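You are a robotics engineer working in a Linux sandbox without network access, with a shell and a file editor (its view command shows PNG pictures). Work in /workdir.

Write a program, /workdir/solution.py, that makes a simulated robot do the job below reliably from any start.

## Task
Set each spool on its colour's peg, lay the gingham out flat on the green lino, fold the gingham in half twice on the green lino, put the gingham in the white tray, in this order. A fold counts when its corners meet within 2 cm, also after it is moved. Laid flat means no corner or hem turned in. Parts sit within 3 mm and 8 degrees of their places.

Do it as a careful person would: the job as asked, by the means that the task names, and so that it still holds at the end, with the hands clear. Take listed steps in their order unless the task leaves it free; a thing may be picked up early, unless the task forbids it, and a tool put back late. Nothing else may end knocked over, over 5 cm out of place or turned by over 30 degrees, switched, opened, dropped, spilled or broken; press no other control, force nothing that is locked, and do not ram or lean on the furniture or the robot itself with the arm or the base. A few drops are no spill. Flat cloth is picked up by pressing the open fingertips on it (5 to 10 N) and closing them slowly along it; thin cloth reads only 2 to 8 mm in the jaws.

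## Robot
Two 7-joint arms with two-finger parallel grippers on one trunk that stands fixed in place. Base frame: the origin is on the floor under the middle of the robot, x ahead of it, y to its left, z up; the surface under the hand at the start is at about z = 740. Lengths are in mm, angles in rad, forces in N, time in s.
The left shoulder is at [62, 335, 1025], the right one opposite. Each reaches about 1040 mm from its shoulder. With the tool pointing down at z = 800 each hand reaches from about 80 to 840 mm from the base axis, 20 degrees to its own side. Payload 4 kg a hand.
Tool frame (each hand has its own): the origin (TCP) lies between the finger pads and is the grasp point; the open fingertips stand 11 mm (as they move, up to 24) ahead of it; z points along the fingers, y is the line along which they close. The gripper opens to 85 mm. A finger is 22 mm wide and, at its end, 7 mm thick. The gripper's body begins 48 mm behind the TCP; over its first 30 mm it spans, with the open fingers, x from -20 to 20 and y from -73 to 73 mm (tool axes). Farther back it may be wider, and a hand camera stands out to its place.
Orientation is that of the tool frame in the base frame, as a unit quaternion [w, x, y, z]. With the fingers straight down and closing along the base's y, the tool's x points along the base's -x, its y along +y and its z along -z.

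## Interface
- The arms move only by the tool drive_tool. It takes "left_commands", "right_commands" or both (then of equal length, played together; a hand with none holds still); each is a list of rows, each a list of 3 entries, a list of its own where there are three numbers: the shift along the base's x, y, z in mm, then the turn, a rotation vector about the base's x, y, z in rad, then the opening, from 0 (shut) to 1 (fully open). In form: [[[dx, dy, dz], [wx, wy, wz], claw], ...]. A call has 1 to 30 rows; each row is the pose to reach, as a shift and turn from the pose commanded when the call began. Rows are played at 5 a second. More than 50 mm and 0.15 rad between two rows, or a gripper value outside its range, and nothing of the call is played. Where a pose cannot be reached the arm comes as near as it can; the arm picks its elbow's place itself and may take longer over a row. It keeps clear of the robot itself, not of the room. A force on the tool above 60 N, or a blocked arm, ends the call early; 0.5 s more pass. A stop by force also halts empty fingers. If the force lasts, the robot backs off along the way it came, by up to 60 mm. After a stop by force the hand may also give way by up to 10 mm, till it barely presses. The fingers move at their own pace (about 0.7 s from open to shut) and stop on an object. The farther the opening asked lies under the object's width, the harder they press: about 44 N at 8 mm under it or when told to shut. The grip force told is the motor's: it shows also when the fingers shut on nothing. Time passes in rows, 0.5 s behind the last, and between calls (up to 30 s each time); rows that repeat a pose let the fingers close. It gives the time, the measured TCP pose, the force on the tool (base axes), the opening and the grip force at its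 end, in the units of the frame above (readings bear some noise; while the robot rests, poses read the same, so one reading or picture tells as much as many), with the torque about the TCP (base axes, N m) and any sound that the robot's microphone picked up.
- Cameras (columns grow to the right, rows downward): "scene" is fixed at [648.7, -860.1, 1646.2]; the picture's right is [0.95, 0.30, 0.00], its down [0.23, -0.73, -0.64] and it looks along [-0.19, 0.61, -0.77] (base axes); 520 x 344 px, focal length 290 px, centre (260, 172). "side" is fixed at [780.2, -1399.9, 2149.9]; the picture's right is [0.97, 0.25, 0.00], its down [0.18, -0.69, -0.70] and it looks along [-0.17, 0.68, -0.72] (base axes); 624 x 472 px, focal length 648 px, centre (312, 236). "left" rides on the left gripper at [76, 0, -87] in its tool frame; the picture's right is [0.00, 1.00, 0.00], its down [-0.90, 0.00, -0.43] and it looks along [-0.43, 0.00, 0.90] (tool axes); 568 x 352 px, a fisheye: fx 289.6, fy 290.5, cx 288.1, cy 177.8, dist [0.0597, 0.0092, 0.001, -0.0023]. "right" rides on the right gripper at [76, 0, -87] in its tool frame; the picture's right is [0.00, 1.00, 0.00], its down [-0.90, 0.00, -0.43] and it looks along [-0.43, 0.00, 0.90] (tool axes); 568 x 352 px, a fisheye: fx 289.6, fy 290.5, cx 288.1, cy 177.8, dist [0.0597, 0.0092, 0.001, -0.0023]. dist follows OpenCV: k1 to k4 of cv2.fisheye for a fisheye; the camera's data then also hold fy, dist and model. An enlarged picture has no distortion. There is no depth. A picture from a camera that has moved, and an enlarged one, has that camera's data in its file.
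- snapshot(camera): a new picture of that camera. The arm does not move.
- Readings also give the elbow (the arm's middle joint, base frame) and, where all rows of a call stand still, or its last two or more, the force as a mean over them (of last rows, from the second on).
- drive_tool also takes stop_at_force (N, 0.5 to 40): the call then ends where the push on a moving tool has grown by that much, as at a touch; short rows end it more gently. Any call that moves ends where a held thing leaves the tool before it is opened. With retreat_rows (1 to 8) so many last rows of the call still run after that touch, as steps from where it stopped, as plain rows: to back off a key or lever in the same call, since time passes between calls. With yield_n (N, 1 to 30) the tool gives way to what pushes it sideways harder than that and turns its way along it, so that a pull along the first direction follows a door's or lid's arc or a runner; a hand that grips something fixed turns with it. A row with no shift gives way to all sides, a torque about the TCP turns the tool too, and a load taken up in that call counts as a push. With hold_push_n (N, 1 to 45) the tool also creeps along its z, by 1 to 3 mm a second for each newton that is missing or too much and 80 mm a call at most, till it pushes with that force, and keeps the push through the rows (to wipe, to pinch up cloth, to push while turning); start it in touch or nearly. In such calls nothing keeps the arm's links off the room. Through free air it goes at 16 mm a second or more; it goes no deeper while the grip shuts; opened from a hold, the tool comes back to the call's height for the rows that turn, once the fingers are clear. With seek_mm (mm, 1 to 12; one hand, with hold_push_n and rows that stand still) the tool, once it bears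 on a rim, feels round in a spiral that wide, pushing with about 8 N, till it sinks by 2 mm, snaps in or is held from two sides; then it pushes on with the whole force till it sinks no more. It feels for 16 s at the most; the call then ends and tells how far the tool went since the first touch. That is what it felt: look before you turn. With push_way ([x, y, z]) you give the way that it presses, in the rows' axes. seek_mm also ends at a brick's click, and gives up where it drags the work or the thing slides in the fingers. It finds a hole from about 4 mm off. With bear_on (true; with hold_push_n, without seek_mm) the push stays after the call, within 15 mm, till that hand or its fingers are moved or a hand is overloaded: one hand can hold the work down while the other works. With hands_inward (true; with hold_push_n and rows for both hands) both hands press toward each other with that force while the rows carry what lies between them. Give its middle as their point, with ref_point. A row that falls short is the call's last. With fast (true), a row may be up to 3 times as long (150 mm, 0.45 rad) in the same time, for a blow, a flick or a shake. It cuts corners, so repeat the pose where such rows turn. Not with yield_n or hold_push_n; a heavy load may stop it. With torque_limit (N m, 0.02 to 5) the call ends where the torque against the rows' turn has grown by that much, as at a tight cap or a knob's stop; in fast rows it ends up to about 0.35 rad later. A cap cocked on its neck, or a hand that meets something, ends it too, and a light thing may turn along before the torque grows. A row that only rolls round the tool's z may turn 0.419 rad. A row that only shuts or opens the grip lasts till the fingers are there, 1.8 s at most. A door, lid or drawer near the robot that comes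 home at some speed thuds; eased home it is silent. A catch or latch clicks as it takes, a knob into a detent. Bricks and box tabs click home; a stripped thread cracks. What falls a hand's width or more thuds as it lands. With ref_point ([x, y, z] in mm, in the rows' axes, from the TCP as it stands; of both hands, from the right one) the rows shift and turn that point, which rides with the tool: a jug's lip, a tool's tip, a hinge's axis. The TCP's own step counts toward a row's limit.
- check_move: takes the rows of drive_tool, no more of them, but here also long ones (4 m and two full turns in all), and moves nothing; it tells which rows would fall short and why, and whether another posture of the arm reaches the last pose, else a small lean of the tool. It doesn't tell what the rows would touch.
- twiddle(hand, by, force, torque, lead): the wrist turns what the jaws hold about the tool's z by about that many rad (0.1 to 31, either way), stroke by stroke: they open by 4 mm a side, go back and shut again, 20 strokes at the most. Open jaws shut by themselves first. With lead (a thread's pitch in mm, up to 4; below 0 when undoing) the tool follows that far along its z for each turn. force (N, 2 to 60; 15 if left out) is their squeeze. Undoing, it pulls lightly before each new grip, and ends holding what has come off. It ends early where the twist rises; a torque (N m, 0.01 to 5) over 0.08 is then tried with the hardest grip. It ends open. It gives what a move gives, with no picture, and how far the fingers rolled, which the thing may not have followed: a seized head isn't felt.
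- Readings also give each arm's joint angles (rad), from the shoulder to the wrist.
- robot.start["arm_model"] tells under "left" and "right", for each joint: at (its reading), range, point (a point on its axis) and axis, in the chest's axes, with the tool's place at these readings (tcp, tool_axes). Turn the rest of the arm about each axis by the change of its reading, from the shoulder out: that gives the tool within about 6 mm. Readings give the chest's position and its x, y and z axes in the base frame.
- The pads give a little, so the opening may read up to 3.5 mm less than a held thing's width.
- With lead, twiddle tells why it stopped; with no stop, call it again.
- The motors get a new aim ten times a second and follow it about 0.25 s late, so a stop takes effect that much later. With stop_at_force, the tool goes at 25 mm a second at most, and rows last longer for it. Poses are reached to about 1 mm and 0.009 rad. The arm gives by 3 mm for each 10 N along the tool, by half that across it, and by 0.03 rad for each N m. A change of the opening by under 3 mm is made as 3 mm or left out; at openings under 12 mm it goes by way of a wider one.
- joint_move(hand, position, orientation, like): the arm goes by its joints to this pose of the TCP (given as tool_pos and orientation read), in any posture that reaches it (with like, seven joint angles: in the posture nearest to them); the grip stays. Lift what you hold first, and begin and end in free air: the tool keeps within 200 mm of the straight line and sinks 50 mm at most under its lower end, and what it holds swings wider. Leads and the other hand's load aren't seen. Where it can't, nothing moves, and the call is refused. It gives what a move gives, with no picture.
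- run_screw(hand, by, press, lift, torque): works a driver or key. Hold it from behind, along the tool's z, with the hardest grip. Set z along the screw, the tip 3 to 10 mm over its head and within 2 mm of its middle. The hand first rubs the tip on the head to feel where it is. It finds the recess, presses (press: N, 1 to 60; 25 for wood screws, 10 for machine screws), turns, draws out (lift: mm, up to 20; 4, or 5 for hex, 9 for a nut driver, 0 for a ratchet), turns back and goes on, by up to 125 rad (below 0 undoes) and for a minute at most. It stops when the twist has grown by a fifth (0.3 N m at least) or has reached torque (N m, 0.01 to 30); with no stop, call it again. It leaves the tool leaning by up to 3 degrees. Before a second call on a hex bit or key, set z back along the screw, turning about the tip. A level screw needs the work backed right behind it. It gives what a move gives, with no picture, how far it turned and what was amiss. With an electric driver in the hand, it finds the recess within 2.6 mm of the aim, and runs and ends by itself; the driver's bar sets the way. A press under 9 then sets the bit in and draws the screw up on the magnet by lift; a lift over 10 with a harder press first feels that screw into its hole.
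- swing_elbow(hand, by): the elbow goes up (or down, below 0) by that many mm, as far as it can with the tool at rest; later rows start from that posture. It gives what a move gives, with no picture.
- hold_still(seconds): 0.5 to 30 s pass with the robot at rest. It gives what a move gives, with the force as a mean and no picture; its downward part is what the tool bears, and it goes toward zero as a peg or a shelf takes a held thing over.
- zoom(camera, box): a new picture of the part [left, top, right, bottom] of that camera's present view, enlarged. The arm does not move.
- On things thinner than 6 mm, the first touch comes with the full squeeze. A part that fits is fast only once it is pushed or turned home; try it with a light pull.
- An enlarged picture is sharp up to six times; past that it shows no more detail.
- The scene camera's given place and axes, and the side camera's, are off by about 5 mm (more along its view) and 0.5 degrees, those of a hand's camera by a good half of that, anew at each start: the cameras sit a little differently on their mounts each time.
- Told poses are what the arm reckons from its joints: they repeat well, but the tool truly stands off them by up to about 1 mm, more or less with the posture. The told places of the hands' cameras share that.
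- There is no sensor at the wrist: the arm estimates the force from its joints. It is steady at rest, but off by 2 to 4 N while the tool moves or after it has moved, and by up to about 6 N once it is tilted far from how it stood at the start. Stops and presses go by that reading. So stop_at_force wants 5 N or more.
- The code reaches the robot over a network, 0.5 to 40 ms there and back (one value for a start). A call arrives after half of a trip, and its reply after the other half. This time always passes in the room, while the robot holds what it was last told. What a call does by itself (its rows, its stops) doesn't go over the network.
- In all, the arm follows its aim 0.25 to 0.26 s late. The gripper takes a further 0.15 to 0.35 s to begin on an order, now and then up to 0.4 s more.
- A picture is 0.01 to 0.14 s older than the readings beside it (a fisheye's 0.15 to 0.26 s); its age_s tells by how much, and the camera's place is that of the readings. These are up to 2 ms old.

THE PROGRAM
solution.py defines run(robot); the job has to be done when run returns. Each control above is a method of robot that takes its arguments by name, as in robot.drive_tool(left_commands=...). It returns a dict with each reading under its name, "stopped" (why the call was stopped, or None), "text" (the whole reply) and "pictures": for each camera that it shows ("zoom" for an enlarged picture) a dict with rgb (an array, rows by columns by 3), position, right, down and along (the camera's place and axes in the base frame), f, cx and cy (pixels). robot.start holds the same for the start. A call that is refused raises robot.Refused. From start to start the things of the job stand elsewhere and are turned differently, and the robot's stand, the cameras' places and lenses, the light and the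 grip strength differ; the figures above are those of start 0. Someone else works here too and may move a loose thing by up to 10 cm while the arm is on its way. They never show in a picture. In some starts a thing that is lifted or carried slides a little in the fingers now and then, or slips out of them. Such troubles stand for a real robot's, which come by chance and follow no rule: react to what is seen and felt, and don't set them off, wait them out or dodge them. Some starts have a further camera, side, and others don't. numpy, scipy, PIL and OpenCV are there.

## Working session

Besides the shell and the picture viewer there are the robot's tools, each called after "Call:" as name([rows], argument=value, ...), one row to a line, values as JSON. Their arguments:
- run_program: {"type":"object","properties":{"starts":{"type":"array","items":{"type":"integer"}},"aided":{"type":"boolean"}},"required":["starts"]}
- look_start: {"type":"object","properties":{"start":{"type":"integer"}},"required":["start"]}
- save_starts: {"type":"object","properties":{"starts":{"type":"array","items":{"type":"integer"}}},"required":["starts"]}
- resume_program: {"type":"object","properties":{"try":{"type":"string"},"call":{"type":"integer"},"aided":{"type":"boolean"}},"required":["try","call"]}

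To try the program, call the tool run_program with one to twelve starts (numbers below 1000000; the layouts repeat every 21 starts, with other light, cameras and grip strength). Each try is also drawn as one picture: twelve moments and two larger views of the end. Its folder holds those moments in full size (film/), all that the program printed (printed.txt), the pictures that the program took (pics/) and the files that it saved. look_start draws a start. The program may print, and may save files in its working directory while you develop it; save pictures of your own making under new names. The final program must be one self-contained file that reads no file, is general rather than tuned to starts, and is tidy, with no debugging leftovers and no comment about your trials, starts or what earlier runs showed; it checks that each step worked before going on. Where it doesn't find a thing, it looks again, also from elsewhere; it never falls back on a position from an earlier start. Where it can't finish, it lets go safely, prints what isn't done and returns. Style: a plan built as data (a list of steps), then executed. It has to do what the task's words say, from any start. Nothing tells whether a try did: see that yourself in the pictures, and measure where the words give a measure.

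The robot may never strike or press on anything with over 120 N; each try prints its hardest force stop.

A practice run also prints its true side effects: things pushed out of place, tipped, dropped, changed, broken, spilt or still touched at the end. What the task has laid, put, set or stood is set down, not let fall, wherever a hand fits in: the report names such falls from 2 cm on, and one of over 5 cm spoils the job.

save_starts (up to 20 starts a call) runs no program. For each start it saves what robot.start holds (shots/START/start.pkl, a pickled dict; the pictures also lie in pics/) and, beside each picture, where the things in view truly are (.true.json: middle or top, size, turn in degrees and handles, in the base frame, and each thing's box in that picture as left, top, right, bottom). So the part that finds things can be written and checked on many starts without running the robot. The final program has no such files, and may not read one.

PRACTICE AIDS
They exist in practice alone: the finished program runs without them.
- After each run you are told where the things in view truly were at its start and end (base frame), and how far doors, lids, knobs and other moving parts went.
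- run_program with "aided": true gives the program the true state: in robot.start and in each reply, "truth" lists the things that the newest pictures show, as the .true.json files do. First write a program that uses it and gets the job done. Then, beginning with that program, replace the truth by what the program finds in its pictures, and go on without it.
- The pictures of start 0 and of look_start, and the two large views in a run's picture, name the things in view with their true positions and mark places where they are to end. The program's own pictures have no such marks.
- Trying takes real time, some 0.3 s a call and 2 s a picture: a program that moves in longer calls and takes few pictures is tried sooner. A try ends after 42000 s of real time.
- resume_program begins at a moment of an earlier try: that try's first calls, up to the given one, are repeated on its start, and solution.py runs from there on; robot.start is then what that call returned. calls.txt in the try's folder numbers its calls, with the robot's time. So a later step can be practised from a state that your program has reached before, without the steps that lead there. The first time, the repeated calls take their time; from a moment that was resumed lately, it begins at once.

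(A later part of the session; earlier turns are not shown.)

```bash
cd /workdir && cat dev/motion.py dev/bench.py
```

```text
import collections
import contextlib
import itertools

import cv2
import numpy as np
from scipy.spatial.transform import Rotation

HANDS = ("left", "right")
SHOULDER = {"left": np.array([62.0, 335.0, 1025.0]), "right": np.array([62.0, -335.0, 1025.0])}
UPPER_ARM, FOREARM, HAND_LENGTH = 421.0, 314.0, 310.0
FULL_OPENING = 85.0
DOWN = np.diag([-1.0, 1.0, -1.0])
CAMERA_AT = np.array([76.0, 0.0, -87.0])
UP = np.array([0.0, 0.0, 1.0])


def norm(v):
    return float(np.linalg.norm(v))


def unit(v):
    v = np.asarray(v, float)
    return v / max(norm(v), 1e-9)


def at(xy, z):
    return np.array([xy[0], xy[1], z], float)


def heading(v):
    return float(np.arctan2(v[1], v[0]))


def toward(angle):
    return np.array([np.cos(angle), np.sin(angle)])


def across(v):
    return np.array([-v[1], v[0]], float)


def wrap(angle, period=2 * np.pi):
    return (angle + period / 2) % period - period / 2


def rotation(vector):
    return Rotation.from_rotvec(vector).as_matrix()


def other(hand):
    return HANDS[hand == "left"]


def side_of(hand):
    return np.sign(SHOULDER[hand][1])


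def tip_ahead(width):
    """How far the fingertips stand ahead of the TCP at this opening."""
    return float(np.sqrt(57.15 ** 2 - (width / 2 - 4.9) ** 2) - 32.8)


class Pose:
    """A hand's place, its yaw (not wrapped), the way and angle its tips lean, and its opening."""

    def __init__(self, p, yaw, lean=(0.0, 0.0), width=FULL_OPENING):
        self.p, self.yaw = np.array(p, float), float(yaw)
        self.lean, self.width = np.array(lean, float), float(width)

    @property
    def axes(self):
        return rotation([self.lean[1], -self.lean[0], 0]) @ rotation([0, 0, self.yaw]) @ DOWN

    def but(self, **changes):
        return Pose(**{**vars(self), **changes})

    def shifted(self, shift):
        return self.but(p=self.p + shift)

    def blend(self, goal, t):
        return Pose(**{k: v + t * (vars(goal)[k] - v) for k, v in vars(self).items()})


def split_axes(axes):
    """The yaw and lean of a tool frame."""
    z = axes[:, 2]
    lean = unit(z[:2]) * np.arccos(np.clip(-z[2], -1, 1))
    upright = rotation([lean[1], -lean[0], 0]).T @ axes
    return heading(-upright[:, 0]), lean


def mid_yaw(hand, p):
    """The yaw at which the wrist's last joint stands in the middle of its range."""
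    return heading(np.asarray(p)[:2] - SHOULDER[hand][:2]) + np.pi


def easy_yaw(hand, p, yaw, period=np.pi):
    """Of the yaws that are alike, the one that leaves the wrist most room."""
    middle = mid_yaw(hand, p)
    return middle + wrap(yaw - middle, period)


def in_reach(hand, pose, margin=30.0):
    z = pose.axes[:, 2]
    arm = pose.p - HAND_LENGTH * z - SHOULDER[hand]
    d = norm(arm)
    if not 265 < d < UPPER_ARM + FOREARM - margin:
        return False
    along = (d * d + UPPER_ARM ** 2 - FOREARM ** 2) / (2 * d)
    elbow = along * arm / d + np.sqrt(UPPER_ARM ** 2 - along ** 2) * unit(UP - arm * arm[2] / d ** 2)
    return unit(arm - elbow) @ z > np.cos(1.9)


def reachable(hand, pose):
    """The pose, with the tips leaning away from the shoulder as far as the arm needs."""
    outward = unit(pose.p[:2] - SHOULDER[hand][:2])
    for angle in np.arange(0, 1.3, 0.03):
        trial = pose.but(lean=pose.lean + angle * outward)
        if in_reach(hand, trial):
            return trial
    return pose


class Arms:
    """Moves the hands through absolute poses."""

    def __init__(self, robot):
        self.robot, self.last = robot, robot.start
        self.asked = {h: 0.0 if self.last[h + "_finger_force"] > 5 else self.opening(h) for h in HANDS}

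    def opening(self, hand):
        return min(float(self.last[hand + "_gripper_width"]), FULL_OPENING)

    def force(self, hand):
        return np.array(self.last[hand + "_force"], float)

    def pose(self, hand):
        w, x, y, z = self.last[hand + "_orientation"]
        yaw, lean = split_axes(Rotation.from_quat([x, y, z, w]).as_matrix())
        p = self.last[hand + "_tool_pos"]
        roll = self.last[hand + "_joint angles"][6] * (1 if hand == "left" else -1)
        guess = mid_yaw(hand, p) - roll
        return Pose(p, guess + wrap(yaw - guess), lean, self.asked[hand])

    def move(self, paths, step=45.0, turn=0.14, **options):
        """Takes each hand through its list of poses; the lists are equally long and played together."""
        now = {h: self.pose(h) for h in paths}
        rows = {h: [] for h in paths}
        for goals in zip(*paths.values()):
            legs = [(now[h], goal) for h, goal in zip(paths, goals)]
            count = max(self.rows_needed(a, b, step, turn) for a, b in legs)
            for h, (a, b) in zip(paths, legs):
                rows[h] += [a.blend(b, (i + 1) / count) for i in range(count)]
                now[h] = b
        for first in range(0, len(next(iter(rows.values()))), 30):
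            part = {h: rows[h][first:first + 30] for h in paths}
            self.last = self.robot.drive_tool(**{h + "_commands": self.encode(h, part[h]) for h in paths}, **options)
            self.asked.update({h: part[h][-1].width for h in paths})
            if self.last["stopped"]:
                return False
            if "hold_push_n" not in options and any(norm(self.pose(h).p - part[h][-1].p) > 8 for h in paths):
                return False
        return True

    @staticmethod
    def rows_needed(a, b, step, turn):
        tilt, roll = norm(b.lean - a.lean), abs(b.yaw - a.yaw)
        upright = max(norm(a.lean), norm(b.lean)) < 0.5
        angle = np.hypot(tilt, roll) * 1.05 if upright else tilt + roll
        return int(max(1, np.ceil(norm(b.p - a.p) / step), np.ceil(angle / turn)))

    def encode(self, hand, poses):
        base = self.pose(hand)
        return [[(q.p - base.p).tolist(), Rotation.from_matrix(q.axes @ base.axes.T).as_rotvec().tolist(),
                 float(np.clip(q.width / FULL_OPENING, 0, 1))] for q in poses]

    def go(self, hand, *poses, **options):
        return self.move({hand: poses}, **options)

    def grip(self, widths):
        self.move({h: [self.pose(h).but(width=w)] for h, w in widths.items()})

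    def rest(self, seconds=0.5):
        self.last = self.robot.hold_still(seconds=seconds)


# ---------------------------------------------------------------- the hands at the table

LOOK_LEAN = 0.245
CLEAR_Z = TABLE + 125
HOME_POSTURE = [-0.3, 0.25, -0.25, 1.55, 0.05, 1.38, 0.0]


class Trouble(Exception):
    """A move or a grip did not go as it should."""


def hand_shape(pose):
    """Balls (x, y, z, radius) that fill the hand."""
    half, tip = pose.width / 2, tip_ahead(pose.width)
    finger = [(x, half + 4.5, tip - back, 4.5) for x in (-7, 0, 7) for back in (4.5, 12)]
    finger += [(x, half + 8, tip - back, 8) for x in (-4, 4) for back in (22, 34)]
    finger += [(0, half + 16, -28, 16), (0, 25 + half / 2, -55, 22)]
    body = [(0, 0, -70, 25), (0, 0, -105, 45), (0, 0, -150, 48), (0, 0, -200, 48), (0, 0, -260, 50),
            (76, 0, -98, 28), (50, 0, -125, 28), (-45, 0, -135, 26)]
    balls = np.concatenate([finger, np.array(finger) * [1, -1, 1, 1], body])
    return np.column_stack([pose.p + balls[:, :3] @ pose.axes.T, balls[:, 3]])


def clearance(view, levels, pose):
    """The hand's least distance from the things in levels, which maps a height to the distance from those that high."""
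    balls, least = hand_shape(pose), 1e3
    for height, distance in levels.items():
        over = np.maximum(balls[:, 2] - height, 0)
        low = over < balls[:, 3]
        if low.any():
            least = min(least, (view.at(distance, balls[low, :2]) - np.sqrt(balls[low, 3] ** 2 - over[low] ** 2)).min())
    return least


def eye_pose(hand, xy, height, yaw=None, width=FULL_OPENING):
    """The pose in which the hand's camera looks down on this place from that height over the table."""
    yaw = mid_yaw(hand, xy) if yaw is None else easy_yaw(hand, xy, yaw)
    pose = Pose((0, 0, 0), yaw, -LOOK_LEAN * toward(yaw), width)
    pose = pose.but(p=at(xy, TABLE + height) - pose.axes @ CAMERA_AT)
    wrist = pose.p - HAND_LENGTH * pose.axes[:, 2] - SHOULDER[hand]
    return pose.shifted(unit(wrist) * (np.clip(norm(wrist), 285, 690) - norm(wrist)))


def parked(hand):
    place = np.array([400.0, side_of(hand) * 480, TABLE + 330])
    return Pose(place, mid_yaw(hand, place))


class Bench:
    """The robot's hands and cameras, and what they have seen of the table."""

    def __init__(self, robot):
        self.robot, self.arms = robot, Arms(robot)
        self.offsets, self.gains = {hand: np.zeros(3) for hand in HANDS}, {}
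        self.overview, self.table = [], None

    def move(self, paths, **options):
        if not self.arms.move(paths, **options):
            raise Trouble(self.arms.last["stopped"] or "a pose is out of reach")

    def go(self, hand, *poses, **options):
        self.move({hand: poses}, **options)

    def travel(self, hand, goal, height=CLEAR_Z):
        """Goes to the goal by a way that stays over what is on the table."""
        now = self.arms.pose(hand)
        rise, fall = (pose.but(p=at(pose.p, max(pose.p[2], height))) for pose in (now, goal))
        steps = [rise] if now.p[2] < height - 5 else []
        steps += [within_reach(hand, rise.blend(fall, t)) for t in (0.25, 0.5, 0.75)] + [fall]
        if goal.p[2] < height:
            steps += [fall.blend(goal, t) for t in (0.4, 0.7, 0.88, 1)]
        self.go(hand, *steps)

    def travel_both(self, goals):
        """Takes the hands to their goals together, over what is on the table."""
        paths = {}
        for hand, goal in goals.items():
            rise, fall = (pose.but(p=at(pose.p, max(pose.p[2], CLEAR_Z))) for pose in (self.arms.pose(hand), goal))
            paths[hand] = [within_reach(hand, rise.blend(fall, t)) for t in (0, 0.25, 0.5, 0.75)]
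            paths[hand] += [fall, fall.blend(goal, 0.5), fall.blend(goal, 0.85), goal]
        self.move(paths)

    def picture(self, hand, box=ABOVE_FINGERS):
        self.arms.rest()
        shot = self.robot.zoom(camera=hand, box=list(box))["pictures"]["zoom"]
        if hand not in self.gains:
            self.gains[hand] = white_balance(shot["rgb"])
        return Picture(shot, self.offsets[hand], self.gains[hand])

    def look(self, hand, xy, height, yaw=None, box=ABOVE_FINGERS):
        self.travel(hand, eye_pose(hand, xy, height, yaw))
        return self.picture(hand, box)

    def park(self, hand):
        """Takes the hand out of the other one's way."""
        if norm(self.arms.pose(hand).p - parked(hand).p) > 20:
            self.travel(hand, parked(hand))

    def lift_clear(self, hand):
        """Raises the hand well over everything on the table, its fingers pointing down."""
        now = self.arms.pose(hand)
        if now.p[2] < TABLE + 240:
            first = now.but(p=now.p + 45 * UP, lean=now.lean * min(1, 0.8 / max(norm(now.lean), 0.1)))
            middle = mid_yaw(hand, now.p)
            high = Pose(at(now.p, TABLE + 260), np.clip(now.yaw, middle - 2, middle + 2), width=now.width)
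            self.arms.go(hand, first, reachable(hand, within_reach(hand, high)))

    def swing_to(self, hand, pose):
        """Goes by the joints to this pose high over the table, the elbow up and a little outward."""
        self.lift_clear(hand)
        x, y, z, w = Rotation.from_matrix(pose.axes).as_quat()
        try:
            self.arms.last = self.robot.joint_move(hand=hand, position=pose.p.tolist(), orientation=[w, x, y, z],
                                                   like=HOME_POSTURE)
        except self.robot.Refused:
            self.arms.go(hand, pose)

    def go_home(self):
        for hand in HANDS:
            self.lift_clear(hand)
        for hand in sorted(HANDS, key=lambda h: self.arms.pose(h).p[0]):
            self.swing_to(hand, parked(hand))

    def untwist(self):
        """Goes home if an arm has worked itself into a twisted posture."""
        for hand in HANDS:
            _, shoulder, upper_arm, _, forearm, wrist, _ = self.arms.last[hand + "_joint angles"]
            if max(abs(upper_arm), abs(forearm)) > 1.2 or wrist < 0 or shoulder < -0.45:
                print(stamp(), "untwist", hand, self.arms.last[hand + "_joint angles"])  # dev
                return self.go_home()

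    def look_with_both(self, places, height):
        """A wide picture from each hand, the cameras on the inner side."""
        self.travel_both({hand: eye_pose(hand, xy, height, np.pi / 2 + np.pi * (hand == "right"))
                          for hand, xy in zip(HANDS, places)})
        return [self.picture(hand, WIDE) for hand in HANDS]

    def survey(self):
        """Looks the whole table over and finds the lino."""
        self.map_table(self.look_with_both(((530, 330), (530, -230)), 500) +
                       self.look_with_both(((530, 50), (530, -510)), 500))

    def get_ready(self):
        self.go_home()
        self.survey()
        self.calibrate()

    def calibrate(self):
        """Measures where the hands' cameras sit, against bare lino."""
        for hand in HANDS:
            self.park(other(hand))
            reach = np.linalg.norm(self.table.xy - SHOULDER[hand][:2], axis=-1)
            aim = self.free_place(self.table, (480, 0), (reach < 570) & (self.table.xy[..., 0] > 380)) + [60, 0]
            self.travel(hand, Pose(at(aim, TABLE + 130), easy_yaw(hand, aim, np.pi, 2 * np.pi)))
            self.offsets[hand] = camera_offset(self.picture(hand, FINGERTIPS))
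        for hand, picture in zip(itertools.cycle(HANDS), self.overview):
            picture.eye = picture.eye + self.offsets[hand] @ picture.axes
        self.map_table(self.overview)
        self.park("right")

    def map_table(self, pictures):
        self.overview, self.table = pictures, Map(pictures, TABLE, (540, -85), np.array([400, 640]), 2.0)
        view = self.table
        patches = [patch for patch in view.outlines(view.grown(view.grown(view.lino, -8), 8)) if area(patch) > 60 ** 2]
        if not patches or area(patches[0]) < 300 ** 2:
            raise Trouble("the green lino is not in sight")
        self.lino = view.filled(cv2.boxPoints(cv2.minAreaRect(np.vstack(patches).astype(np.float32))))

    def on_lino(self, xy, margin=0.0):
        return self.table.at(self.table.grown(self.lino, margin), xy) > 0.5

    def free_place(self, view, near, allowed, ignored=False):
        """A place on the lino with plenty of room round it, drawn toward near."""
        bare = view.grown(view.grown(view.lino | ignored, 3), -3) & self.on_lino(view.xy)
        merit = np.minimum(view.distance(~bare), 130) - 0.15 * np.linalg.norm(view.xy - near, axis=-1)
        return view.xy[np.unravel_index(np.where(allowed, merit, -1e4).argmax(), merit.shape)]


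def within_reach(hand, pose):
    """The pose, raised if that takes the wrist far enough from the shoulder."""
    wrist = pose.p - HAND_LENGTH * pose.axes[:, 2] - SHOULDER[hand]
    return pose.shifted(UP * max(np.sqrt(max(275 ** 2 - wrist[:2] @ wrist[:2], 0)) - wrist[2], 0) * (norm(wrist) < 275))


def off_shoulder(hand, pose):
    """The pose, leaning about its TCP toward the shoulder as far as it takes to keep the wrist from there."""
    inward = unit(SHOULDER[hand][:2] - pose.p[:2])
    for angle in np.arange(0, 0.6, 0.03):
        trial = pose.but(lean=pose.lean + angle * inward)
        if norm(trial.p - HAND_LENGTH * trial.axes[:, 2] - SHOULDER[hand]) > 275:
            return trial
    return pose
```

```bash
cd /workdir && cat dev/cloth.py dev/seecloth.py
```

```text
# ---------------------------------------------------------------- the cloth

PINCH_WIDTH, PINCH_PUSH = 40.0, 6.0
GOOD_CORNER = 0.15
MOST_LAYS = 40


def yaw_along(hand, way):
    """The yaw at which the fingers close along this way, so that it points to the other hand at a yaw of pi."""
    return np.pi + wrap(heading(way) + side_of(hand) * np.pi / 2)


def over_table(xy, yaw, width=PINCH_WIDTH):
    return Pose(at(xy, TABLE + tip_ahead(width) + 7), yaw, width=width)


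def hem_pose(hand, hem, abreast=False):
    """The pose just over the cloth in which the fingers close along the hem; abreast, with the camera over the cloth."""
    if abreast:
        return over_table(hem.xy + 12 * hem.inward + (V['s'] - 45) * hem.along,  # 
                          easy_yaw(hand, hem.xy, heading(-hem.inward), 2 * np.pi), V['w'])
    return over_table(hem.xy + FROM_HEM * hem.inward, yaw_along(hand, hem.along))


def arms_apart(poses):
    """How far each hand is from the other arm, seen from above."""
    return min(np.linalg.norm(np.linspace(SHOULDER[hand], poses[hand].p, 40)[:, :2] - poses[other(hand)].p[:2], axis=1).min()
               for hand in HANDS)


class Cloth:
    """Lays the gingham out flat."""

    def __init__(self, bench, spools, tray):
        self.bench, self.arms, self.spools, self.tray = bench, bench.arms, spools, tray
        self.place = self.strip = self.near_end = self.far_end = self.wood = self.levels = self.view = self.sheet = None
        self.last_way = 1

    def choose_place(self):
        """Looks the table over and finds the widest strip of free lino."""
        self.bench.survey()
        view, lino = self.bench.table, self.bench.lino
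        cloth = view.gingham()
        bare = view.grown(view.grown(view.lino | view.grown(cloth, 12), 12), -12)
        ys, x = view.xy[:, 0, 1], 510.0
        blocked = ys[np.any(~bare & (abs(view.xy[..., 0] - x) < SIDE / 2), 1)]
        room = abs(ys[:, None] - blocked).min(1) - SIDE / 2
        y = ys[np.argmax(np.minimum(room, 50) - 0.1 * abs(ys))]
        self.place, self.strip = np.array([x, y]), (blocked[blocked < y].max(), blocked[blocked > y].min())
        ahead = ~bare & (abs(view.xy[..., 1] - y) < SIDE / 2 - 20) & (view.xy[..., 0] > x + SIDE / 2)
        self.near_end, self.far_end = view.xy[lino, 0].min(), np.min(view.xy[ahead, 0] - 30, initial=780)
        if self.wood is None:
            self.wood = view.grown(view.grown(~view.lino & ~view.grown(cloth, 20), -3), 4)
        board = view.box(self.spools.board, self.spools.way, 170, 95)
        self.levels = {TABLE + 35: view.distance(view.grown(view.grown(self.wood & ~board, -6), 4)),
                       STAND_TOP + SPOOL_LENGTH + 2: view.distance(view.box(self.spools.stand, self.spools.way, 152, 32))}
        print(stamp(), "place", self.place, self.strip, self.near_end, self.far_end)  # dev

    def make_room(self):
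        """Slides the tray a little way off if the cloth would hardly fit beside it."""
        self.choose_place()
        self.tray.find()
        lacking = SIDE + 85 - (self.strip[1] - self.strip[0])
        if lacking > 15 and not self.tray.slid:
            self.tray.slide(min(lacking, TRAY_PLAY))
            self.tray.find()
            self.wood = None
            self.choose_place()
        print(stamp(), "tray", self.tray.middle, np.degrees(heading(self.tray.way)), TRUTH.get("white tray"))  # dev

    def read(self, pictures, middle, half=330):
        self.view = view = Map(pictures, TABLE + 2, middle, half)
        outlines = view.outlines(view.gingham(self.bench.table.at(self.wood, view.xy) > 0.5))
        if not outlines or area(outlines[0]) < 50 ** 2:
            raise Trouble("the gingham is not in sight")
        corners = find_corners(view, outlines[0])
        show(view, outlines[0], corners)  # dev
        return outlines[0], corners

    def inspect(self, middle):
        """The outline and corners of the cloth that lies about there, seen with both hands."""
        return self.read(self.bench.look_with_both([middle + [0, 115 * side_of(h)] for h in HANDS], 470), middle)

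    def find(self):
        """The outline and corners of the cloth, wherever on the table it lies."""
        with contextlib.suppress(Trouble):
            outline, corners = self.inspect(self.place)
            if abs(outline - self.place).max() < 300:
                return outline, corners
        self.choose_place()
        return self.read(self.bench.overview, (540, -85), np.array([400, 640]))

    def can_pinch(self, hand, pose):
        return in_reach(hand, pose, 20) and abs(pose.yaw - mid_yaw(hand, pose.p)) < 2.6 \
            and clearance(self.bench.table, self.levels, pose) > 0

    def bear(self, paths, push):
        """Takes the hands through these poses while they press down."""
        self.arms.move(paths, step=8, hold_push_n=push, push_way=[0, 0, -1])

    def press(self, hands, push):
        self.bear({hand: [self.arms.pose(hand).shifted(-4 * UP)] * 4 for hand in hands}, push)

    def gather(self, poses, push=PINCH_PUSH):
        """Presses the open fingertips on the cloth, shuts them and lifts a little; tells whether all of them hold it."""
        arms = self.arms
        self.bench.travel_both(poses)
        self.press(poses, push)
        self.bear({hand: [arms.pose(hand).but(width=0)] for hand in poses}, push)
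        self.rise(poses, 28)
        state("pinched")  # dev
        return self.holds(poses)

    def put_back(self, poses):
        """Lowers what the fingers have gathered and draws it flat again by opening them."""
        self.arms.move({hand: [pose.but(width=0)] for hand, pose in poses.items()}, step=15)
        self.press(poses, PINCH_PUSH)
        self.bear({hand: [self.arms.pose(hand).but(width=pose.width + 2)] for hand, pose in poses.items()}, PINCH_PUSH)
        self.rise(poses, 20)

    def pinch(self, poses):
        if not self.gather(poses):
            self.put_back(poses)
            raise Trouble("the fingers missed the cloth")

    def rise(self, hands, by):
        self.arms.move({hand: [self.arms.pose(hand).shifted(by * UP)] for hand in hands}, step=28)

    def holds(self, hands):
        return all(self.arms.opening(hand) > 0.9 for hand in hands)

    def check_hold(self, hands):
        if not self.holds(hands):
            raise Trouble("the cloth is not in the fingers")

    def take_hems(self, hems):
        """Looks at each hand's place on a hem from close by and pinches it."""
        abreast = len(hems) > 1
        self.bench.travel_both({hand: eye_pose(hand, hem.xy, 240, hem_pose(hand, hem, True).yaw if abreast else None)
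                                for hand, hem in hems.items()})
        poses = {}
        for hand, hem in hems.items():
            found = [h for c in self.read([self.bench.picture(hand)], hem.xy, 130)[1] for h in c.hems
                     if norm(h.xy - hem.xy) < 25 and min(h.along @ hem.along, h.inward @ hem.inward) > 0.7]
            view = self.view
            if not found and view.at(view.warmth, hem.xy + FROM_HEM * hem.inward) < 0.11:
                raise Trouble("a corner is no longer where it was seen")
            poses[hand] = hem_pose(hand, min(found or [hem], key=lambda h: norm(h.xy - hem.xy)), abreast)
        self.pinch(poses)

    def release(self, hands):
        self.arms.grip({hand: PINCH_WIDTH for hand in hands})
        self.rise(hands, 55)
        state("released")  # dev

    def let_go(self):
        """Lays down on the lino whatever the hands still hold, opens them and lifts them clear."""
        arms = self.arms
        holders = [hand for hand in HANDS if arms.asked[hand] == 0 and self.holds([hand])]
        for hand in HANDS:
            if hand not in holders[:1]:
                arms.grip({hand: 50})
                self.bench.lift_clear(hand)
        for hand in holders[:1]:
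            with contextlib.suppress(Trouble):
                self.trail(hand)
            arms.grip({hand: 50})
        self.bench.go_home()

    def lane(self, hand):
        return self.place + [-200, -130 * side_of(hand)], self.place + [165, 25 + 180 * side_of(hand)]

    def trail(self, hand):
        """Lifts the held cloth till it hangs free and lays it out behind the hand."""
        self.bench.park(other(hand))
        first, last = self.lane(hand)
        now, yaw = self.arms.pose(hand), yaw_along(hand, first - last)
        lift = [now.but(p=at(now.p, TABLE + 200)), Pose(at((now.p[:2] + self.place) / 2, TABLE + 450), now.yaw, width=0),
                Pose(at(first, TABLE + 470), yaw, width=0)]
        self.bench.go(hand, *[reachable(hand, pose) for pose in lift], step=35)
        self.arms.rest(1.0)
        lay = [Pose(at(first + t * (last - first), TABLE + z), yaw, width=0) for t, z in ((0.35, 300), (0.7, 130), (1, 60))]
        self.bench.go(hand, *[reachable(hand, pose) for pose in lay], step=28)
        state("trailed")  # dev
        self.check_hold([hand])

    def shake_out(self, outline):
        """Takes the heap by its top and draws it out, so that a corner trails behind."""
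        view, middle = self.view, centroid(outline)
        inside = view.xy[view.grown(view.filled(outline), -15)][::23]
        options = ((hand, reachable(hand, over_table(xy, mid_yaw(hand, xy), 50)))
                   for xy in sorted(inside, key=lambda xy: norm(xy - middle))
                   for hand in sorted(HANDS, key=lambda h: norm(xy - SHOULDER[h][:2])))
        hand, pose = next((option for option in options if self.can_pinch(*option)), (None, None))
        if not hand:
            raise Trouble("the gingham is out of reach")
        self.bench.park(other(hand))
        self.bench.travel(hand, pose.shifted((20 if area(outline) < 0.35 * SIDE ** 2 else 6) * UP))
        self.arms.grip({hand: 0})
        state("heap")  # dev
        if self.arms.opening(hand) < 1:
            self.arms.grip({hand: pose.width})
            self.pinch({hand: pose})
        return hand

    def abreast(self, middle, z, gap, yaws=None, turn=np.pi / 2):
        """Poses of the shut hands that far apart on a level line."""
        poses = {hand: Pose(at(middle + side_of(hand) * gap / 2 * toward(turn), TABLE + z),
                            yaws[hand] if yaws else np.pi, width=0) for hand in HANDS}
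        return {hand: reachable(hand, within_reach(hand, pose)) for hand, pose in poses.items()}

    def move_abreast(self, stages, **options):
        self.bench.move({hand: [stage[hand] for stage in stages] for hand in HANDS}, **options)

    def gap(self):
        return norm(self.arms.pose("left").p - self.arms.pose("right").p)

    def hang(self, goal, height, yaws=None):
        """Lifts the cloth by both hands and brings them side by side over the goal."""
        now = {hand: self.arms.pose(hand) for hand in HANDS}
        line, middle = now["left"].p - now["right"].p, (now["left"].p + now["right"].p)[:2] / 2
        turn = wrap(np.pi / 2 - heading(line))
        self.move_abreast([self.abreast(middle + t * (goal - middle), z * height, norm(line[:2]) - 4,
                                        {h: now[h].yaw + t * ((yaws[h] if yaws else np.pi) - now[h].yaw) for h in HANDS},
                                        heading(line) + t * turn)
                           for t, z in ((0, 0.33), (0.2, 0.66), (0.5, 0.95), (0.75, 1), (1, 1))], step=35)

    def draw_taut(self, middle, height, most, yaws=None):
        """Draws the hands apart till the cloth between them is taut; tells how far apart they are then."""
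        for _ in range(4):
            goal = self.abreast(middle, height, max(self.gap(), most), yaws)
            free = self.arms.move({hand: [goal[hand]] for hand in HANDS}, stop_at_force=7)
            pull = (self.arms.force("right") - self.arms.force("left"))[1] / 2
            print("  stretch", round(self.gap()), round(pull, 1))  # dev
            if free or pull > 2.5:
                break
        state("taut")  # dev
        self.check_hold(HANDS)
        return self.gap() - (0 if free else 7)

    def spread(self):
        """Hangs the cloth between the hands and lays it down behind them; tells how far apart they are."""
        end = self.place[0] + SIDE / 2 - 18
        start = np.array([end - 467, self.place[1]])
        self.hang(start, 385)
        gap = self.draw_taut(start, 385, 440)
        aside = max(gap - SIDE, 0) / 2
        self.move_abreast([self.abreast(start + [x, y], z, gap) for x, y, z in
                           ((0, 0, 368), (100, 0, 316), (422, aside, 64), (467, aside, 59))], step=25)
        state("laid")  # dev
        return gap

    def lay_by_sides(self, hems):
        """Hangs the cloth by two opposite hems, lays it down behind the hands and strokes the held pleat flat."""
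        arms, way = self.arms, -np.sign(hems["left"].along[0])
        yaws = {"left": np.pi / 2, "right": 3 * np.pi / 2}
        end = self.place + [way * (SIDE / 2 - 62), 0]
        start = np.array([np.clip(end[0] - way * 440, 215, self.far_end), end[1]])
        self.take_hems(hems)
        self.hang(start, 355, yaws)
        gap = self.draw_taut(start, 355, max(self.gap() + 6, SIDE - 28), yaws)

        def stage(xy, tips, tilt=0.0):
            poses = self.abreast(xy, tips + tip_ahead(0), gap, yaws)
            return {hand: pose.but(lean=[way * tilt, 0]).shifted(tip_ahead(0) * np.array([-way * np.sin(tilt), 0, np.cos(tilt) - 1]))
                    if tilt else pose for hand, pose in poses.items()}

        landing = [stage(end - [way * back, 0], tips, tilt) for back, tips, tilt in V['path']]
        self.move_abreast([stage(start, 314), stage(start + [way * 105, 0], 276), stage(end - [way * (V['path'][0][0] + 40), 0], 50),
                           landing[0]], step=25)
        self.move_abreast(landing[1:], step=10)
        state("lowered")  # dev
        self.press(HANDS, PINCH_PUSH)
        self.bear({hand: [arms.pose(hand).but(width=V['w'] + 4)] for hand in HANDS}, PINCH_PUSH)
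        self.bear({hand: [arms.pose(hand).shifted([way * 25, 0, 0])] for hand in HANDS}, 4)
        self.rise(HANDS, 55)
        self.last_way = way
        state("smoothed")  # dev

    def next_corner(self, holder, aim, adjacent):
        """Takes, with the free hand, the best corner of the cloth that trails behind the holder."""
        free, held = other(holder), self.arms.pose(holder)
        yaw = yaw_along(free, held.p[:2] - aim)
        options = []
        for corner in self.read([self.bench.look(free, aim, 430, yaw + np.pi / 2, WIDE)], aim, 300)[1]:
            distance = norm(corner.xy - held.p[:2])
            for hem in corner.hems:
                pose = hem_pose(free, hem)
                if self.can_pinch(free, pose) and arms_apart({free: pose, holder: held}) > 165:
                    merit = min(corner.quality, 0.45) + (235 < distance < 345) * (0.5 if adjacent else 0.2 * (corner.quality > 0.15))
                    options.append((merit + distance / 4000 + 0.02 * hem.along @ unit(held.p[:2] - hem.xy), corner, hem))
        if not options:
            raise Trouble("no second corner is free")
        _, corner, hem = max(options, key=lambda option: option[0])
        print("  next", corner.xy, round(corner.quality, 2), round(norm(corner.xy - held.p[:2])))  # dev
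        self.take_hems({free: hem})

    def open_out(self, holder, by_corner):
        """Opens the held cloth out, taking corner after corner with the free hand till two of them share a hem."""
        spread = False
        for _ in range(5):
            if not spread:
                self.trail(holder)
            aim = self.place + [-40, 0] if spread else np.mean(self.lane(holder), 0) + [-50, -45 * side_of(holder)]
            self.next_corner(holder, aim, spread)
            spread, by_corner = by_corner, True
            if spread and self.spread() < 350:
                break
            self.release([holder])
            holder = other(holder)
        self.release([hand for hand in HANDS if self.arms.asked[hand] == 0])

    def best_pair(self, outline, corners):
        """Places on two opposite hems, near the ends of the hem between them, that the hands can take together; or None."""
        pairs, open_share = [], area(outline) / SIDE ** 2
        for left, right in itertools.permutations(corners, 2):
            line, front = left.xy - right.xy, (left.hem_toward(right.xy), right.hem_toward(left.xy))
            hems = {hand: corner.hems[corner.hems[0] is hem] for hand, corner, hem in zip(HANDS, (left, right), front)}
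            shared = min(-front[0].along @ unit(line), front[1].along @ unit(line), front[0].inward @ front[1].inward) > 0.85
            square = min(-side_of(hand) * hem.inward @ unit(line) for hand, hem in hems.items()) > 0.7
            quality = min(left.quality, right.quality)
            if shared and square and 270 < norm(line) < SIDE + 25 and unit(line)[1] > 0.6 and (quality > 0.2 or open_share > 0.65) \
                    and all(self.can_pinch(hand, hem_pose(hand, hem, True)) for hand, hem in hems.items()):
                pairs.append((quality + min(norm(line), SIDE) / 200 + 0.3 * self.last_way * front[0].inward[0], hems))
        return max(pairs, key=lambda pair: pair[0])[1] if pairs else None

    def lay_flat(self):
        """Lays the cloth down by a hem again and again; where that gains nothing, opens it out anew from a corner."""
        self.last_way, widest, idle = 1, 0, 0
        for attempt in range(MOST_LAYS):
            self.bench.untwist()
            outline, corners = self.find()
            self.sheet = Sheet(outline)
            print("  sheet", self.sheet.sides, round(self.sheet.flaw, 1), round(self.sheet.area / SIDE ** 2, 3))  # dev
            if self.sheet.is_flat():
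                if not ENOUGH(): widest = 0  # dev
                else:  # dev
                 return
            idle = 0 if self.sheet.area > 1.015 * widest else idle + 1
            widest = max(widest, self.sheet.area)
            vary()  # dev
            pair = self.best_pair(outline, corners) if idle < (2 if widest < 0.9 * SIDE ** 2 else 5) else None
            singles = [(hand, hem) for c in corners if c.quality > GOOD_CORNER for hem in c.hems
                       for hand in sorted(HANDS, key=lambda h: -side_of(h) * (c.xy - self.place)[1])
                       if self.can_pinch(hand, hem_pose(hand, hem))]
            try:
                if pair:
                    self.lay_by_sides(pair)
                    continue
                self.last_way, widest = 1, 0
                if singles:
                    hand, hem = singles[attempt % len(singles) if idle else 0]
                    self.bench.park(other(hand))
                    self.take_hems({hand: hem})
                    self.open_out(hand, True)
                else:
                    self.open_out(self.shake_out(outline), False)
            except Trouble as trouble:
                print(f"gingham: {trouble}; looking again")
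                self.let_go()
        raise Trouble("the gingham does not lie flat")


# ---------------------------------------------------------------- finding the cloth

SIDE, CHECK = 360.0, 20.5
FROM_SIDE, FROM_HEM = 45.0, 10.0


class Hem:
    """A place at the cloth's edge, the way the edge runs there and the way into the cloth."""

    def __init__(self, xy, along, inward):
        self.xy, self.along, self.inward = xy, along, inward


class Corner:
    """A tip of an outline, the edges a little way from it, and how much it looks like a flat true corner (0 to 1)."""

    def __init__(self, xy, hems, quality):
        self.xy, self.hems, self.quality = xy, hems, quality

    def hem_toward(self, xy):
        return max(self.hems, key=lambda hem: hem.along @ (xy - self.xy))


def evenly(outline):
    """The outline as smooth points a millimetre apart, counterclockwise."""
    closed = np.vstack([outline, outline[:1]])
    closed[:-1] = np.mean([np.roll(outline, k, 0) for k in range(-2, 3)], 0)
    closed[-1] = closed[0]
    run = np.concatenate([[0], np.cumsum(np.linalg.norm(np.diff(closed, axis=0), axis=1))])
    points = np.column_stack([np.interp(np.arange(0, run[-1]), run, closed[:, i]) for i in (0, 1)])
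    return points if cv2.contourArea(points.astype(np.float32), oriented=True) > 0 else points[::-1]


def fit_edge(points):
    """The middle of the points, the way they run and how far they stray from that line."""
    middle = points.mean(0)
    _, spread, axes = np.linalg.svd(points - middle, full_matrices=False)
    return middle, axes[0] * np.sign(axes[0] @ (points[-1] - points[0])), spread[1] / np.sqrt(len(points))


def crossing(a, e, b, f):
    """Where the line through a along e meets the line through b along f."""
    return a + e * np.linalg.lstsq(np.column_stack([e, -f]), b - a, rcond=None)[0][0]


def checks_along(view, xy, edges):
    """The share of the pattern at a corner that is made up of stripes along its two edges."""
    places = lattice(*[np.arange(3, 3 + 2 * CHECK)] * 2)
    tint = view.at(np.log(view.rgb[..., 0] / view.rgb[..., 2]), xy + places @ np.array(edges))
    tint -= tint.mean()
    powers = [max(abs(np.mean(tint * np.exp(2j * np.pi * places[:, i] / (CHECK * k)))) ** 2 for k in (0.94, 1, 1.06))
              for i in (0, 1)]
    return 4 * np.sqrt(powers[0] * powers[1]) / max(tint.var(), 1e-4)


def find_corners(view, outline):
    """The outline's tips, those most like a true corner first."""
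    points = evenly(outline)
    ahead, behind = (np.roll(points, k, 0) - points for k in (-22, 22))
    angle = np.arctan2(ahead[:, 0] * behind[:, 1] - ahead[:, 1] * behind[:, 0], np.sum(ahead * behind, 1)) % (2 * np.pi)
    sharpest = np.min([np.roll(angle, k) for k in range(-22, 23)], 0)
    corners = []
    for i in np.flatnonzero((angle <= sharpest) & (angle < 2.4)):
        def edges(first, last):
            return [fit_edge(points[(i + s * np.arange(first, last)) % len(points)]) for s in (1, -1)]

        (a, e, stray_e), (b, f, stray_f) = edges(7, 44)
        meet = crossing(a, e, b, f)
        blunt = np.linalg.norm(points - meet, axis=1).min()
        xy = meet if blunt < 7 else points[i]
        shape = np.exp(-(e @ f / 0.45) ** 2 - (max(stray_e, stray_f) / 2.5) ** 2 - (max(blunt - 2.5, 0) / 5) ** 2)
        beside = lattice([-9], np.arange(-9, 30, 3))
        free = view.at(view.seen & (view.warmth < 0.11), xy + np.vstack([beside, beside[:, ::-1]]) @ np.array([e, f]))
        hems = [Hem(middle + way * (FROM_SIDE - (middle - xy) @ way), way, s * across(way))
                for s, (middle, way, _) in zip((1, -1), edges(20, 75))]
        corners.append(Corner(xy, hems, shape * free.mean() ** 2 * checks_along(view, xy, (e, f))))
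    return sorted(corners, key=lambda corner: -corner.quality)


class Sheet:
    """The four-sided figure that fits an outline, and how far the outline falls short of it."""

    def __init__(self, outline):
        points = evenly(outline)
        corners = cv2.boxPoints(cv2.minAreaRect(points.astype(np.float32))).astype(float)
        corners = np.array(sorted(corners, key=lambda corner: heading(corner - points.mean(0))))
        for band in (40, 15, 8):
            lines = []
            for a, b in zip(corners, np.roll(corners, -1, 0)):
                along, inside = (points - a) @ (b - a) / norm(b - a) ** 2, (points - a) @ across(unit(b - a))
                near = (abs(along - 0.5) < 0.42) & (abs(inside) < band)
                lines.append(fit_edge(points[near])[:2] if near.sum() > 30 else (a, unit(b - a)))
            corners = np.array([crossing(*lines[i - 1], *lines[i]) for i in range(4)])
        self.corners, self.middle, self.area = corners, corners.mean(0), area(outline)
        self.sides = np.linalg.norm(np.roll(corners, -1, 0) - corners, axis=1)
        rims = [np.linspace(corners[i - 1], corners[i], 80) for i in range(4)]
        self.flaw = -min(cv2.pointPolygonTest(points.astype(np.float32), tuple(p), True) for p in np.vstack(rims))

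    def is_flat(self):
        return self.sides.min() > SIDE - 12 and self.flaw < 8 and 0.995 < self.area / SIDE ** 2 < 1.1

    def edge_middles(self, way):
        """The middles of the four edges, counterclockwise from the one that lies that way."""
        middles = (self.corners + np.roll(self.corners, -1, 0)) / 2
        return np.roll(middles, -np.argmax(middles @ way), 0)

    def extent(self, way):
        """The lengths of the two sides that run most nearly that way."""
        first = np.argmax((np.roll(self.corners, -1, 0) - self.corners) @ way / self.sides)
        return self.sides[[first, first - 2]]
```

```bash
cd /workdir && cat dev/fold.py dev/plan.py dev/tray.py
```

```text
# ---------------------------------------------------------------- folding

FOLD_WIDTH, FOLD_LEAN = 44.0, 0.3
SECOND_PINCHES = ((7, 32), (11, 35), (5, 30), (14, 40), (8, 33))
FOLD_DRAG, FOLD_STROKE = 285.0, 20.0
TOW_TILT = 0.15
HELD_AHEAD, TRAILER, STEER = 12.0, 152.0, np.pi / 4


def leaning(hand, pose, way):
    """The pose, leaning that way about its fingertips as far as the arm needs."""
    for angle in np.arange(0, 0.7, 0.02):
        trial = pose.but(lean=angle * way).shifted(np.sin(angle) * at(-tip_ahead(pose.width) * way, 11))
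        if in_reach(hand, trial, 20):
            return trial
    return pose


def on_edge(xy, yaw, inward, depth, width):
    """The pose that leans inward, with the outer corners of the fingertips just over the cloth, that far from its edge."""
    along, tip_face = at(np.sin(FOLD_LEAN) * inward, -np.cos(FOLD_LEAN)), at(np.cos(FOLD_LEAN) * inward, np.sin(FOLD_LEAN))
    corner = at(xy + depth * inward, TABLE + 10)
    return Pose(corner - tip_ahead(width) * along + 11 * tip_face, yaw, FOLD_LEAN * inward, width)


def held_point(pose):
    return pose.p + HELD_AHEAD * pose.axes[:, 2]


def tow_path(hitch, facing, goal, beyond):
    """The places and headings of a towed cloth's front that bring it, straight, that far beyond the goal."""
    path = []
    for _ in range(80):
        axle = hitch - TRAILER * toward(facing)
        error = wrap(heading(goal - axle) - facing)
        left = beyond - (hitch - goal) @ toward(facing) if abs(error) < 0.5 else 1e3
        if left < 1:
            break
        step, steer = min(20.0, left), np.clip(5 * error, -STEER, STEER)
        hitch, facing = hitch + step * toward(facing + steer), facing + step * np.sin(steer) / TRAILER
        path.append((hitch, facing, left - step))
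    return path


class Folder:
    """Folds the flat cloth by lifting its middle line and laying it down to one side, and tows it into the tray."""

    def __init__(self, cloth, tray):
        self.cloth, self.tray, self.bench, self.arms = cloth, tray, cloth.bench, cloth.arms
        self.spine_way = self.depth = self.breadth = None

    def middle_line(self, turn):
        """Each hand's end of the cloth's middle line that runs most nearly that way from right to left, and its heading."""
        ends = dict(zip(HANDS, self.cloth.sheet.edge_middles(toward(turn))[::2]))
        return ends, turn + wrap(heading(ends["left"] - ends["right"]) - turn)

    def lay_over(self, yaws, lean, line, turn, end, way):
        """Lifts the cloth till both halves hang, turns the line of the hands and lays the cloth down going that way."""
        arms, move, sheet = self.arms, self.cloth.move_abreast, self.cloth.sheet
        left, right = (held_point(arms.pose(hand)) for hand in HANDS)
        middle, gap, start = (left + right)[:2] / 2, norm(left - right) + 2, end - FOLD_DRAG * way
        self.depth, self.breadth = sheet.extent(across(toward(line))).mean() / 2, sheet.extent(toward(line)).mean()
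        self.spine_way, hangs = way, self.depth - 6

        def stage(xy, height, angle):
            poses = {}
            for hand in HANDS:
                outward = side_of(hand) * toward(angle)
                place = at(xy + gap / 2 * outward, TABLE + height)
                pose = reachable(hand, Pose(place + HELD_AHEAD * UP, angle + yaws[hand], -lean * outward, 0))
                poses[hand] = off_shoulder(hand, pose.shifted(place - held_point(pose)))
            return poses

        top = hangs + 42
        move([stage(middle, height, line) for height in (110, top)], step=30)
        move([stage(middle + t * (start - middle), top, line + t * (turn - line)) for t in np.linspace(0, 1, 7)[1:]], step=35)
        arms.rest(1.0)
        state("hang")  # dev
        self.cloth.check_hold(HANDS)
        move([stage(end - back * way, height, turn) for back, height in
              ((FOLD_DRAG, hangs + 6), (FOLD_DRAG - 105, hangs - 27), (FOLD_STROKE + 25, 38), (FOLD_STROKE - 5, 19))], step=25)
        state(f"laid {miss()}")  # dev
        arms.grip({hand: 34 for hand in HANDS})
        self.cloth.press(HANDS, 3)
        self.cloth.bear({hand: [arms.pose(hand).shifted(at(FOLD_STROKE * way, 0))] for hand in HANDS}, 3)
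        arms.move({hand: [arms.pose(hand).shifted(at(8 * way, rise)) for rise in (25, 60)] for hand in HANDS}, step=20)
        self.check_fold(self.cloth.inspect(end - self.depth / 2 * way)[0])

    def check_fold(self, outline):
        """Layers that do not lie on each other make the outline larger than half the cloth."""
        self.cloth.sheet = sheet = Sheet(outline)
        deeper, broader = sheet.extent(self.spine_way) - self.depth, sheet.extent(across(self.spine_way)) - self.breadth
        state(f"FOLD deeper {deeper} broader {broader} flaw {sheet.flaw:.1f} miss {miss()}")  # dev
        if abs(deeper).max() > 16 or abs(broader).max() > 26:
            raise Trouble("the corners do not meet")

    def fold_once(self):
        """Lifts the cloth by the middles of its near and far hems and lays it down sideways."""
        low, high = self.cloth.strip
        side = 1 if low + high < 0 else -1
        end = max((low if side > 0 else -high) + 25, -240) + FOLD_DRAG
        slant = side * max(end - 50, 0) / 420
        turn, yaws = (1 - side) * np.pi / 2, {hand: (1 + side) * np.pi / 2 for hand in HANDS}
        ends, line = self.middle_line(turn)
        self.cloth.pinch({hand: leaning(hand, over_table(ends[hand] - FROM_HEM * side_of(hand) * toward(line), line + yaws[hand],
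                                                         FOLD_WIDTH), side_of(hand) * toward(line)) for hand in HANDS})
        self.lay_over(yaws, 0, line, turn + slant, np.array([self.cloth.place[0] - 100 * abs(slant), side * end]),
                      toward(side * np.pi / 2 + slant))

    def second_lane(self):
        """Where the second fold is to lie, and facing which way, so that one bend leads from there into the tray."""
        tray, y = self.tray, min(self.cloth.strip[1] - 120, 165)
        aside = across(tray.way)

        def spine(way):
            return tray.middle[0] + way * TRAILER - (way * TRAILER + (y - TRAILER - tray.middle[1]) * aside[1]) / aside[0]

        if spine(1) > 490:
            return np.array([np.clip(spine(1), 220 + FOLD_DRAG, 620), y]), toward(0)
        return np.array([min(max(spine(-1), self.cloth.near_end + 130), self.cloth.far_end - FOLD_DRAG), y]), toward(np.pi)

    def holds_all_layers(self, hand):
        """Whether lino shows right under the lifted pleat, as it does not if a layer was left behind."""
        picture, pose = self.bench.picture(hand, FINGERTIPS), self.arms.pose(hand)
        inward = unit(pose.lean)
        places = held_point(pose)[:2] + lattice(np.arange(-4, 4.1), np.arange(-2, 2.1, 0.5)) @ np.array([across(inward), inward])
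        red, green, _ = picture.sample(np.array([at(xy, TABLE + 3) for xy in places]))[0].reshape(9, -1, 3).mean(1).T
        print("  under", np.log((red + 3) / (green + 3)).round(2).tolist())  # dev
        return self.cloth.holds([hand]) and np.min((red + 3) / (green + 3)) < 1.05

    def fold_twice(self):
        """Lifts the strip by the middles of its long edges, with a pinch so narrow that it takes both layers."""
        cloth, yaws = self.cloth, {"left": np.pi, "right": 0.0}
        ends, line = self.middle_line(np.pi / 2)
        for hand in sorted(HANDS, key=lambda h: -ends[h] @ self.spine_way):
            for depth, width in SECOND_PINCHES:
                pose = on_edge(ends[hand], line + yaws[hand], -side_of(hand) * toward(line), depth, width)
                if cloth.gather({hand: pose}, 10) and self.holds_all_layers(hand):
                    break
                peek(self.bench, [hand])  # dev
                cloth.put_back({hand: pose})
            else:
                raise Trouble("the fingers do not take both layers")
        peek(self.bench)  # dev
        self.lay_over(yaws, FOLD_LEAN, line, np.pi / 2, *self.second_lane())

    def find_square(self, near):
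        """The outline of the folded cloth that lies about there, on the lino or in the tray."""
        tray = self.tray
        view = Map([self.bench.look("right", near, 400, box=WIDE)], TABLE + 6, near, 230)
        in_tray, at_tray = (view.box(tray.middle, tray.way, half, half) for half in (TRAY_INSIDE, TRAY_HALF + 22))
        white = np.percentile(view.saturation[in_tray & view.seen], 25) if (in_tray & view.seen).any() else 0
        cloth = view.gingham((self.bench.table.at(self.cloth.wood, view.xy) > 0.5) & ~in_tray)
        cloth &= ~at_tray | (view.saturation > white + 0.11)
        outlines = view.outlines(view.grown(view.grown(view.grown(view.grown(cloth, -2), 10), -20), 12))
        top(view)  # dev
        if not outlines or area(outlines[0]) < 100 ** 2:
            raise Trouble("the folded gingham is not where it was")
        return view.outlines(view.filled(hull(view.xy[cloth & view.grown(view.filled(outlines[0]), 5)])))[0]

    def tow(self):
        """Takes the folded cloth by the middle of its second fold and draws it over the rim into the tray."""
        hand, arms, tray = "right", self.arms, self.tray
        front, rear = self.cloth.sheet.edge_middles(self.spine_way)[::2]
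        facing, hitch = heading(front - rear), front - 4 * unit(front - rear)
        path = tow_path(hitch, facing, tray.middle, self.depth / 2 - 10)
        if not path:
            raise Trouble("the gingham lies askew on the tray")
        roll = min(np.pi / 2 * np.arange(-5, 6, 2), key=lambda r: max(abs(f + r - mid_yaw(hand, p)) for p, f, _ in path))
        pose = over_table(hitch + 22 * TOW_TILT * toward(facing), facing + roll).but(lean=-TOW_TILT * toward(facing))
        try:
            self.cloth.pinch({hand: pose.shifted(8 * UP)})
            peek(self.bench, [hand])  # dev
            self.bench.go(hand, *[Pose(at(p, TABLE + min(np.interp(left, [0, 25, 70], [34, 50, 74]), 54 + 3 * i)), f + roll, width=0)
                                  for i, (p, f, left) in enumerate(path)])
        except Trouble as trouble:
            print(f"towing the gingham: {trouble}; looking again")
        end = arms.pose(hand)
        self.spine_way = toward(end.yaw - roll)
        arms.grip({hand: 34})
        arms.go(hand, *[arms.pose(hand).shifted(at(8 * self.spine_way, rise)) for rise in (25, 70)], step=20)
        return end.p[:2] - self.depth / 2 * self.spine_way

    def put_away(self):
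        near = self.cloth.sheet.middle
        for _ in range(5):
            self.tray.find()
            outline = self.find_square(near)
            self.check_fold(outline)
            state(f"TRAY over {self.tray.overhang(outline):.0f}")  # dev
            if self.tray.overhang(outline) < 0:
                return
            near = self.tow()
        raise Trouble("the gingham is not inside the tray")


# ---------------------------------------------------------------- the plan

Step = collections.namedtuple("Step", "name act let_go steps_back")
MOST_SETBACKS = 8


def make_plan(bench):
    spools, tray = Spools(bench), Tray(bench)
    cloth = Cloth(bench, spools, tray)
    folder = Folder(cloth, tray)
    return [
        Step("look the table over", bench.get_ready, bench.go_home, 0),
        Step("set each spool on its peg", spools.set_all, spools.recover, 0),
        Step("make room on the lino", cloth.make_room, cloth.let_go, 0),
        Step("lay the gingham out flat", cloth.lay_flat, cloth.let_go, 0),
        Step("fold the gingham in half", folder.fold_once, cloth.let_go, 1),
        Step("fold it in half again", folder.fold_twice, cloth.let_go, 2),
        Step("put the gingham in the tray", folder.put_away, cloth.let_go, 3),
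        Step("see that the spools are still on their pegs", spools.set_all, spools.recover, 0),
        Step("take the hands clear", bench.go_home, bench.go_home, 0),
    ]


def run(robot):
    plan, done, setbacks = make_plan(Bench(robot)), 0, 0
    plan = dev_plan(robot, plan)  # dev
    while done < len(plan):
        step = plan[done]
        try:
            print(stamp(), "==", step.name)  # dev
            step.act()
            done += 1
        except Exception as trouble:
            print(_tb.format_exc()[-500:]) if not isinstance(trouble, Trouble) else 0  # dev
            print(f"could not {step.name}: {trouble}")
            with contextlib.suppress(Trouble, robot.Refused):
                step.let_go()
            done, setbacks = done - step.steps_back, setbacks + 1
            if setbacks > MOST_SETBACKS:
                print("not done:", "; ".join(left.name for left in plan[done:]))
                return
    print("the job is done")


# ---------------------------------------------------------------- the tray

TRAY_HALF, TRAY_INSIDE, TRAY_RIM, TRAY_PLAY = 130.0, 126.0, TABLE + 30, 42.0


def whiteness(view):
    return view.seen & (view.saturation < 0.25) & (view.rgb[..., 2] > 1.15 * view.ground[..., 2])


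def fit_tray(view, near):
    """The middle of the white square that lies about there and the way its sides run, most nearly along -y; or None."""
    white, side = blur(whiteness(view), 1.5), np.linspace(-100, 100, 9)
    best = np.array([near[0], near[1], -np.pi / 2])
    for span, swing, gap in ((104, np.pi / 4, 11), (10, 0.1, 3), (2, 0.02, 1.5)):
        trials = best + lattice(*[np.linspace(-limit, limit, 27) for limit in (span, span, swing)])
        cos, sin = np.cos(trials[:, 2:]), np.sin(trials[:, 2:])

        def share(half):
            u, v = np.vstack([lattice(side, [-half, half]), lattice([-half, half], side)]).T
            return view.at(white, trials[:, None, :2] + np.stack([cos * u - sin * v, sin * u + cos * v], -1)).mean(1)

        contrast = share(TRAY_HALF - gap) - share(TRAY_HALF + gap)
        if gap > 10 and contrast.max() < 0.45:
            return None
        best = trials[contrast.argmax()]
    return best[:2], toward(wrap(best[2] + np.pi / 2, np.pi / 2) - np.pi / 2)


class Tray:
    """Finds the white tray, and slides it a little if it is in the way."""

    def __init__(self, bench):
        self.bench, self.arms = bench, bench.arms
        self.middle, self.way, self.picture, self.slid = None, None, None, False

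    def find(self):
        """Looks at the tray from straight above."""
        bench = self.bench
        table = bench.table
        depth = table.distance(~whiteness(table)) * bench.lino
        brightest = table.xy[np.unravel_index(depth.argmax(), depth.shape)]
        bench.park("left")
        for place in [self.middle] * (self.middle is not None) + [brightest] + list(lattice((420, 620), (-450, -250, -50))):
            for _ in range(3):
                self.picture = bench.look("right", place, 430, box=WIDE)
                found = fit_tray(Map([self.picture], TRAY_RIM, place, 290), place)
                if not found:
                    break
                if norm(found[0] - place) < 45:
                    self.middle, self.way = found
                    return
                place = found[0]
        raise Trouble("the tray is not in sight")

    def slide(self, by):
        """Pushes the tray that far along its sides, with both open fingers on its wall."""
        hand, wall = "right", self.middle - (TRAY_HALF + 11) * self.way
        pose = Pose(at(wall, TABLE + 12 + tip_ahead(FULL_OPENING)), easy_yaw(hand, wall, heading(self.way)))
        self.bench.travel(hand, pose.shifted(at(-16 * self.way, 0)))
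        self.slid = True
        self.arms.go(hand, pose.shifted(at(by * self.way, 0)), stop_at_force=20)
        self.bench.go(hand, *[self.arms.pose(hand).shifted(at(-10 * self.way, rise)) for rise in (0, 60)])

    def overhang(self, outline):
        """How far the outline reaches beyond the inside of the tray."""
        return abs((outline - self.middle) @ np.array([self.way, across(self.way)]).T).max() - TRAY_INSIDE
```

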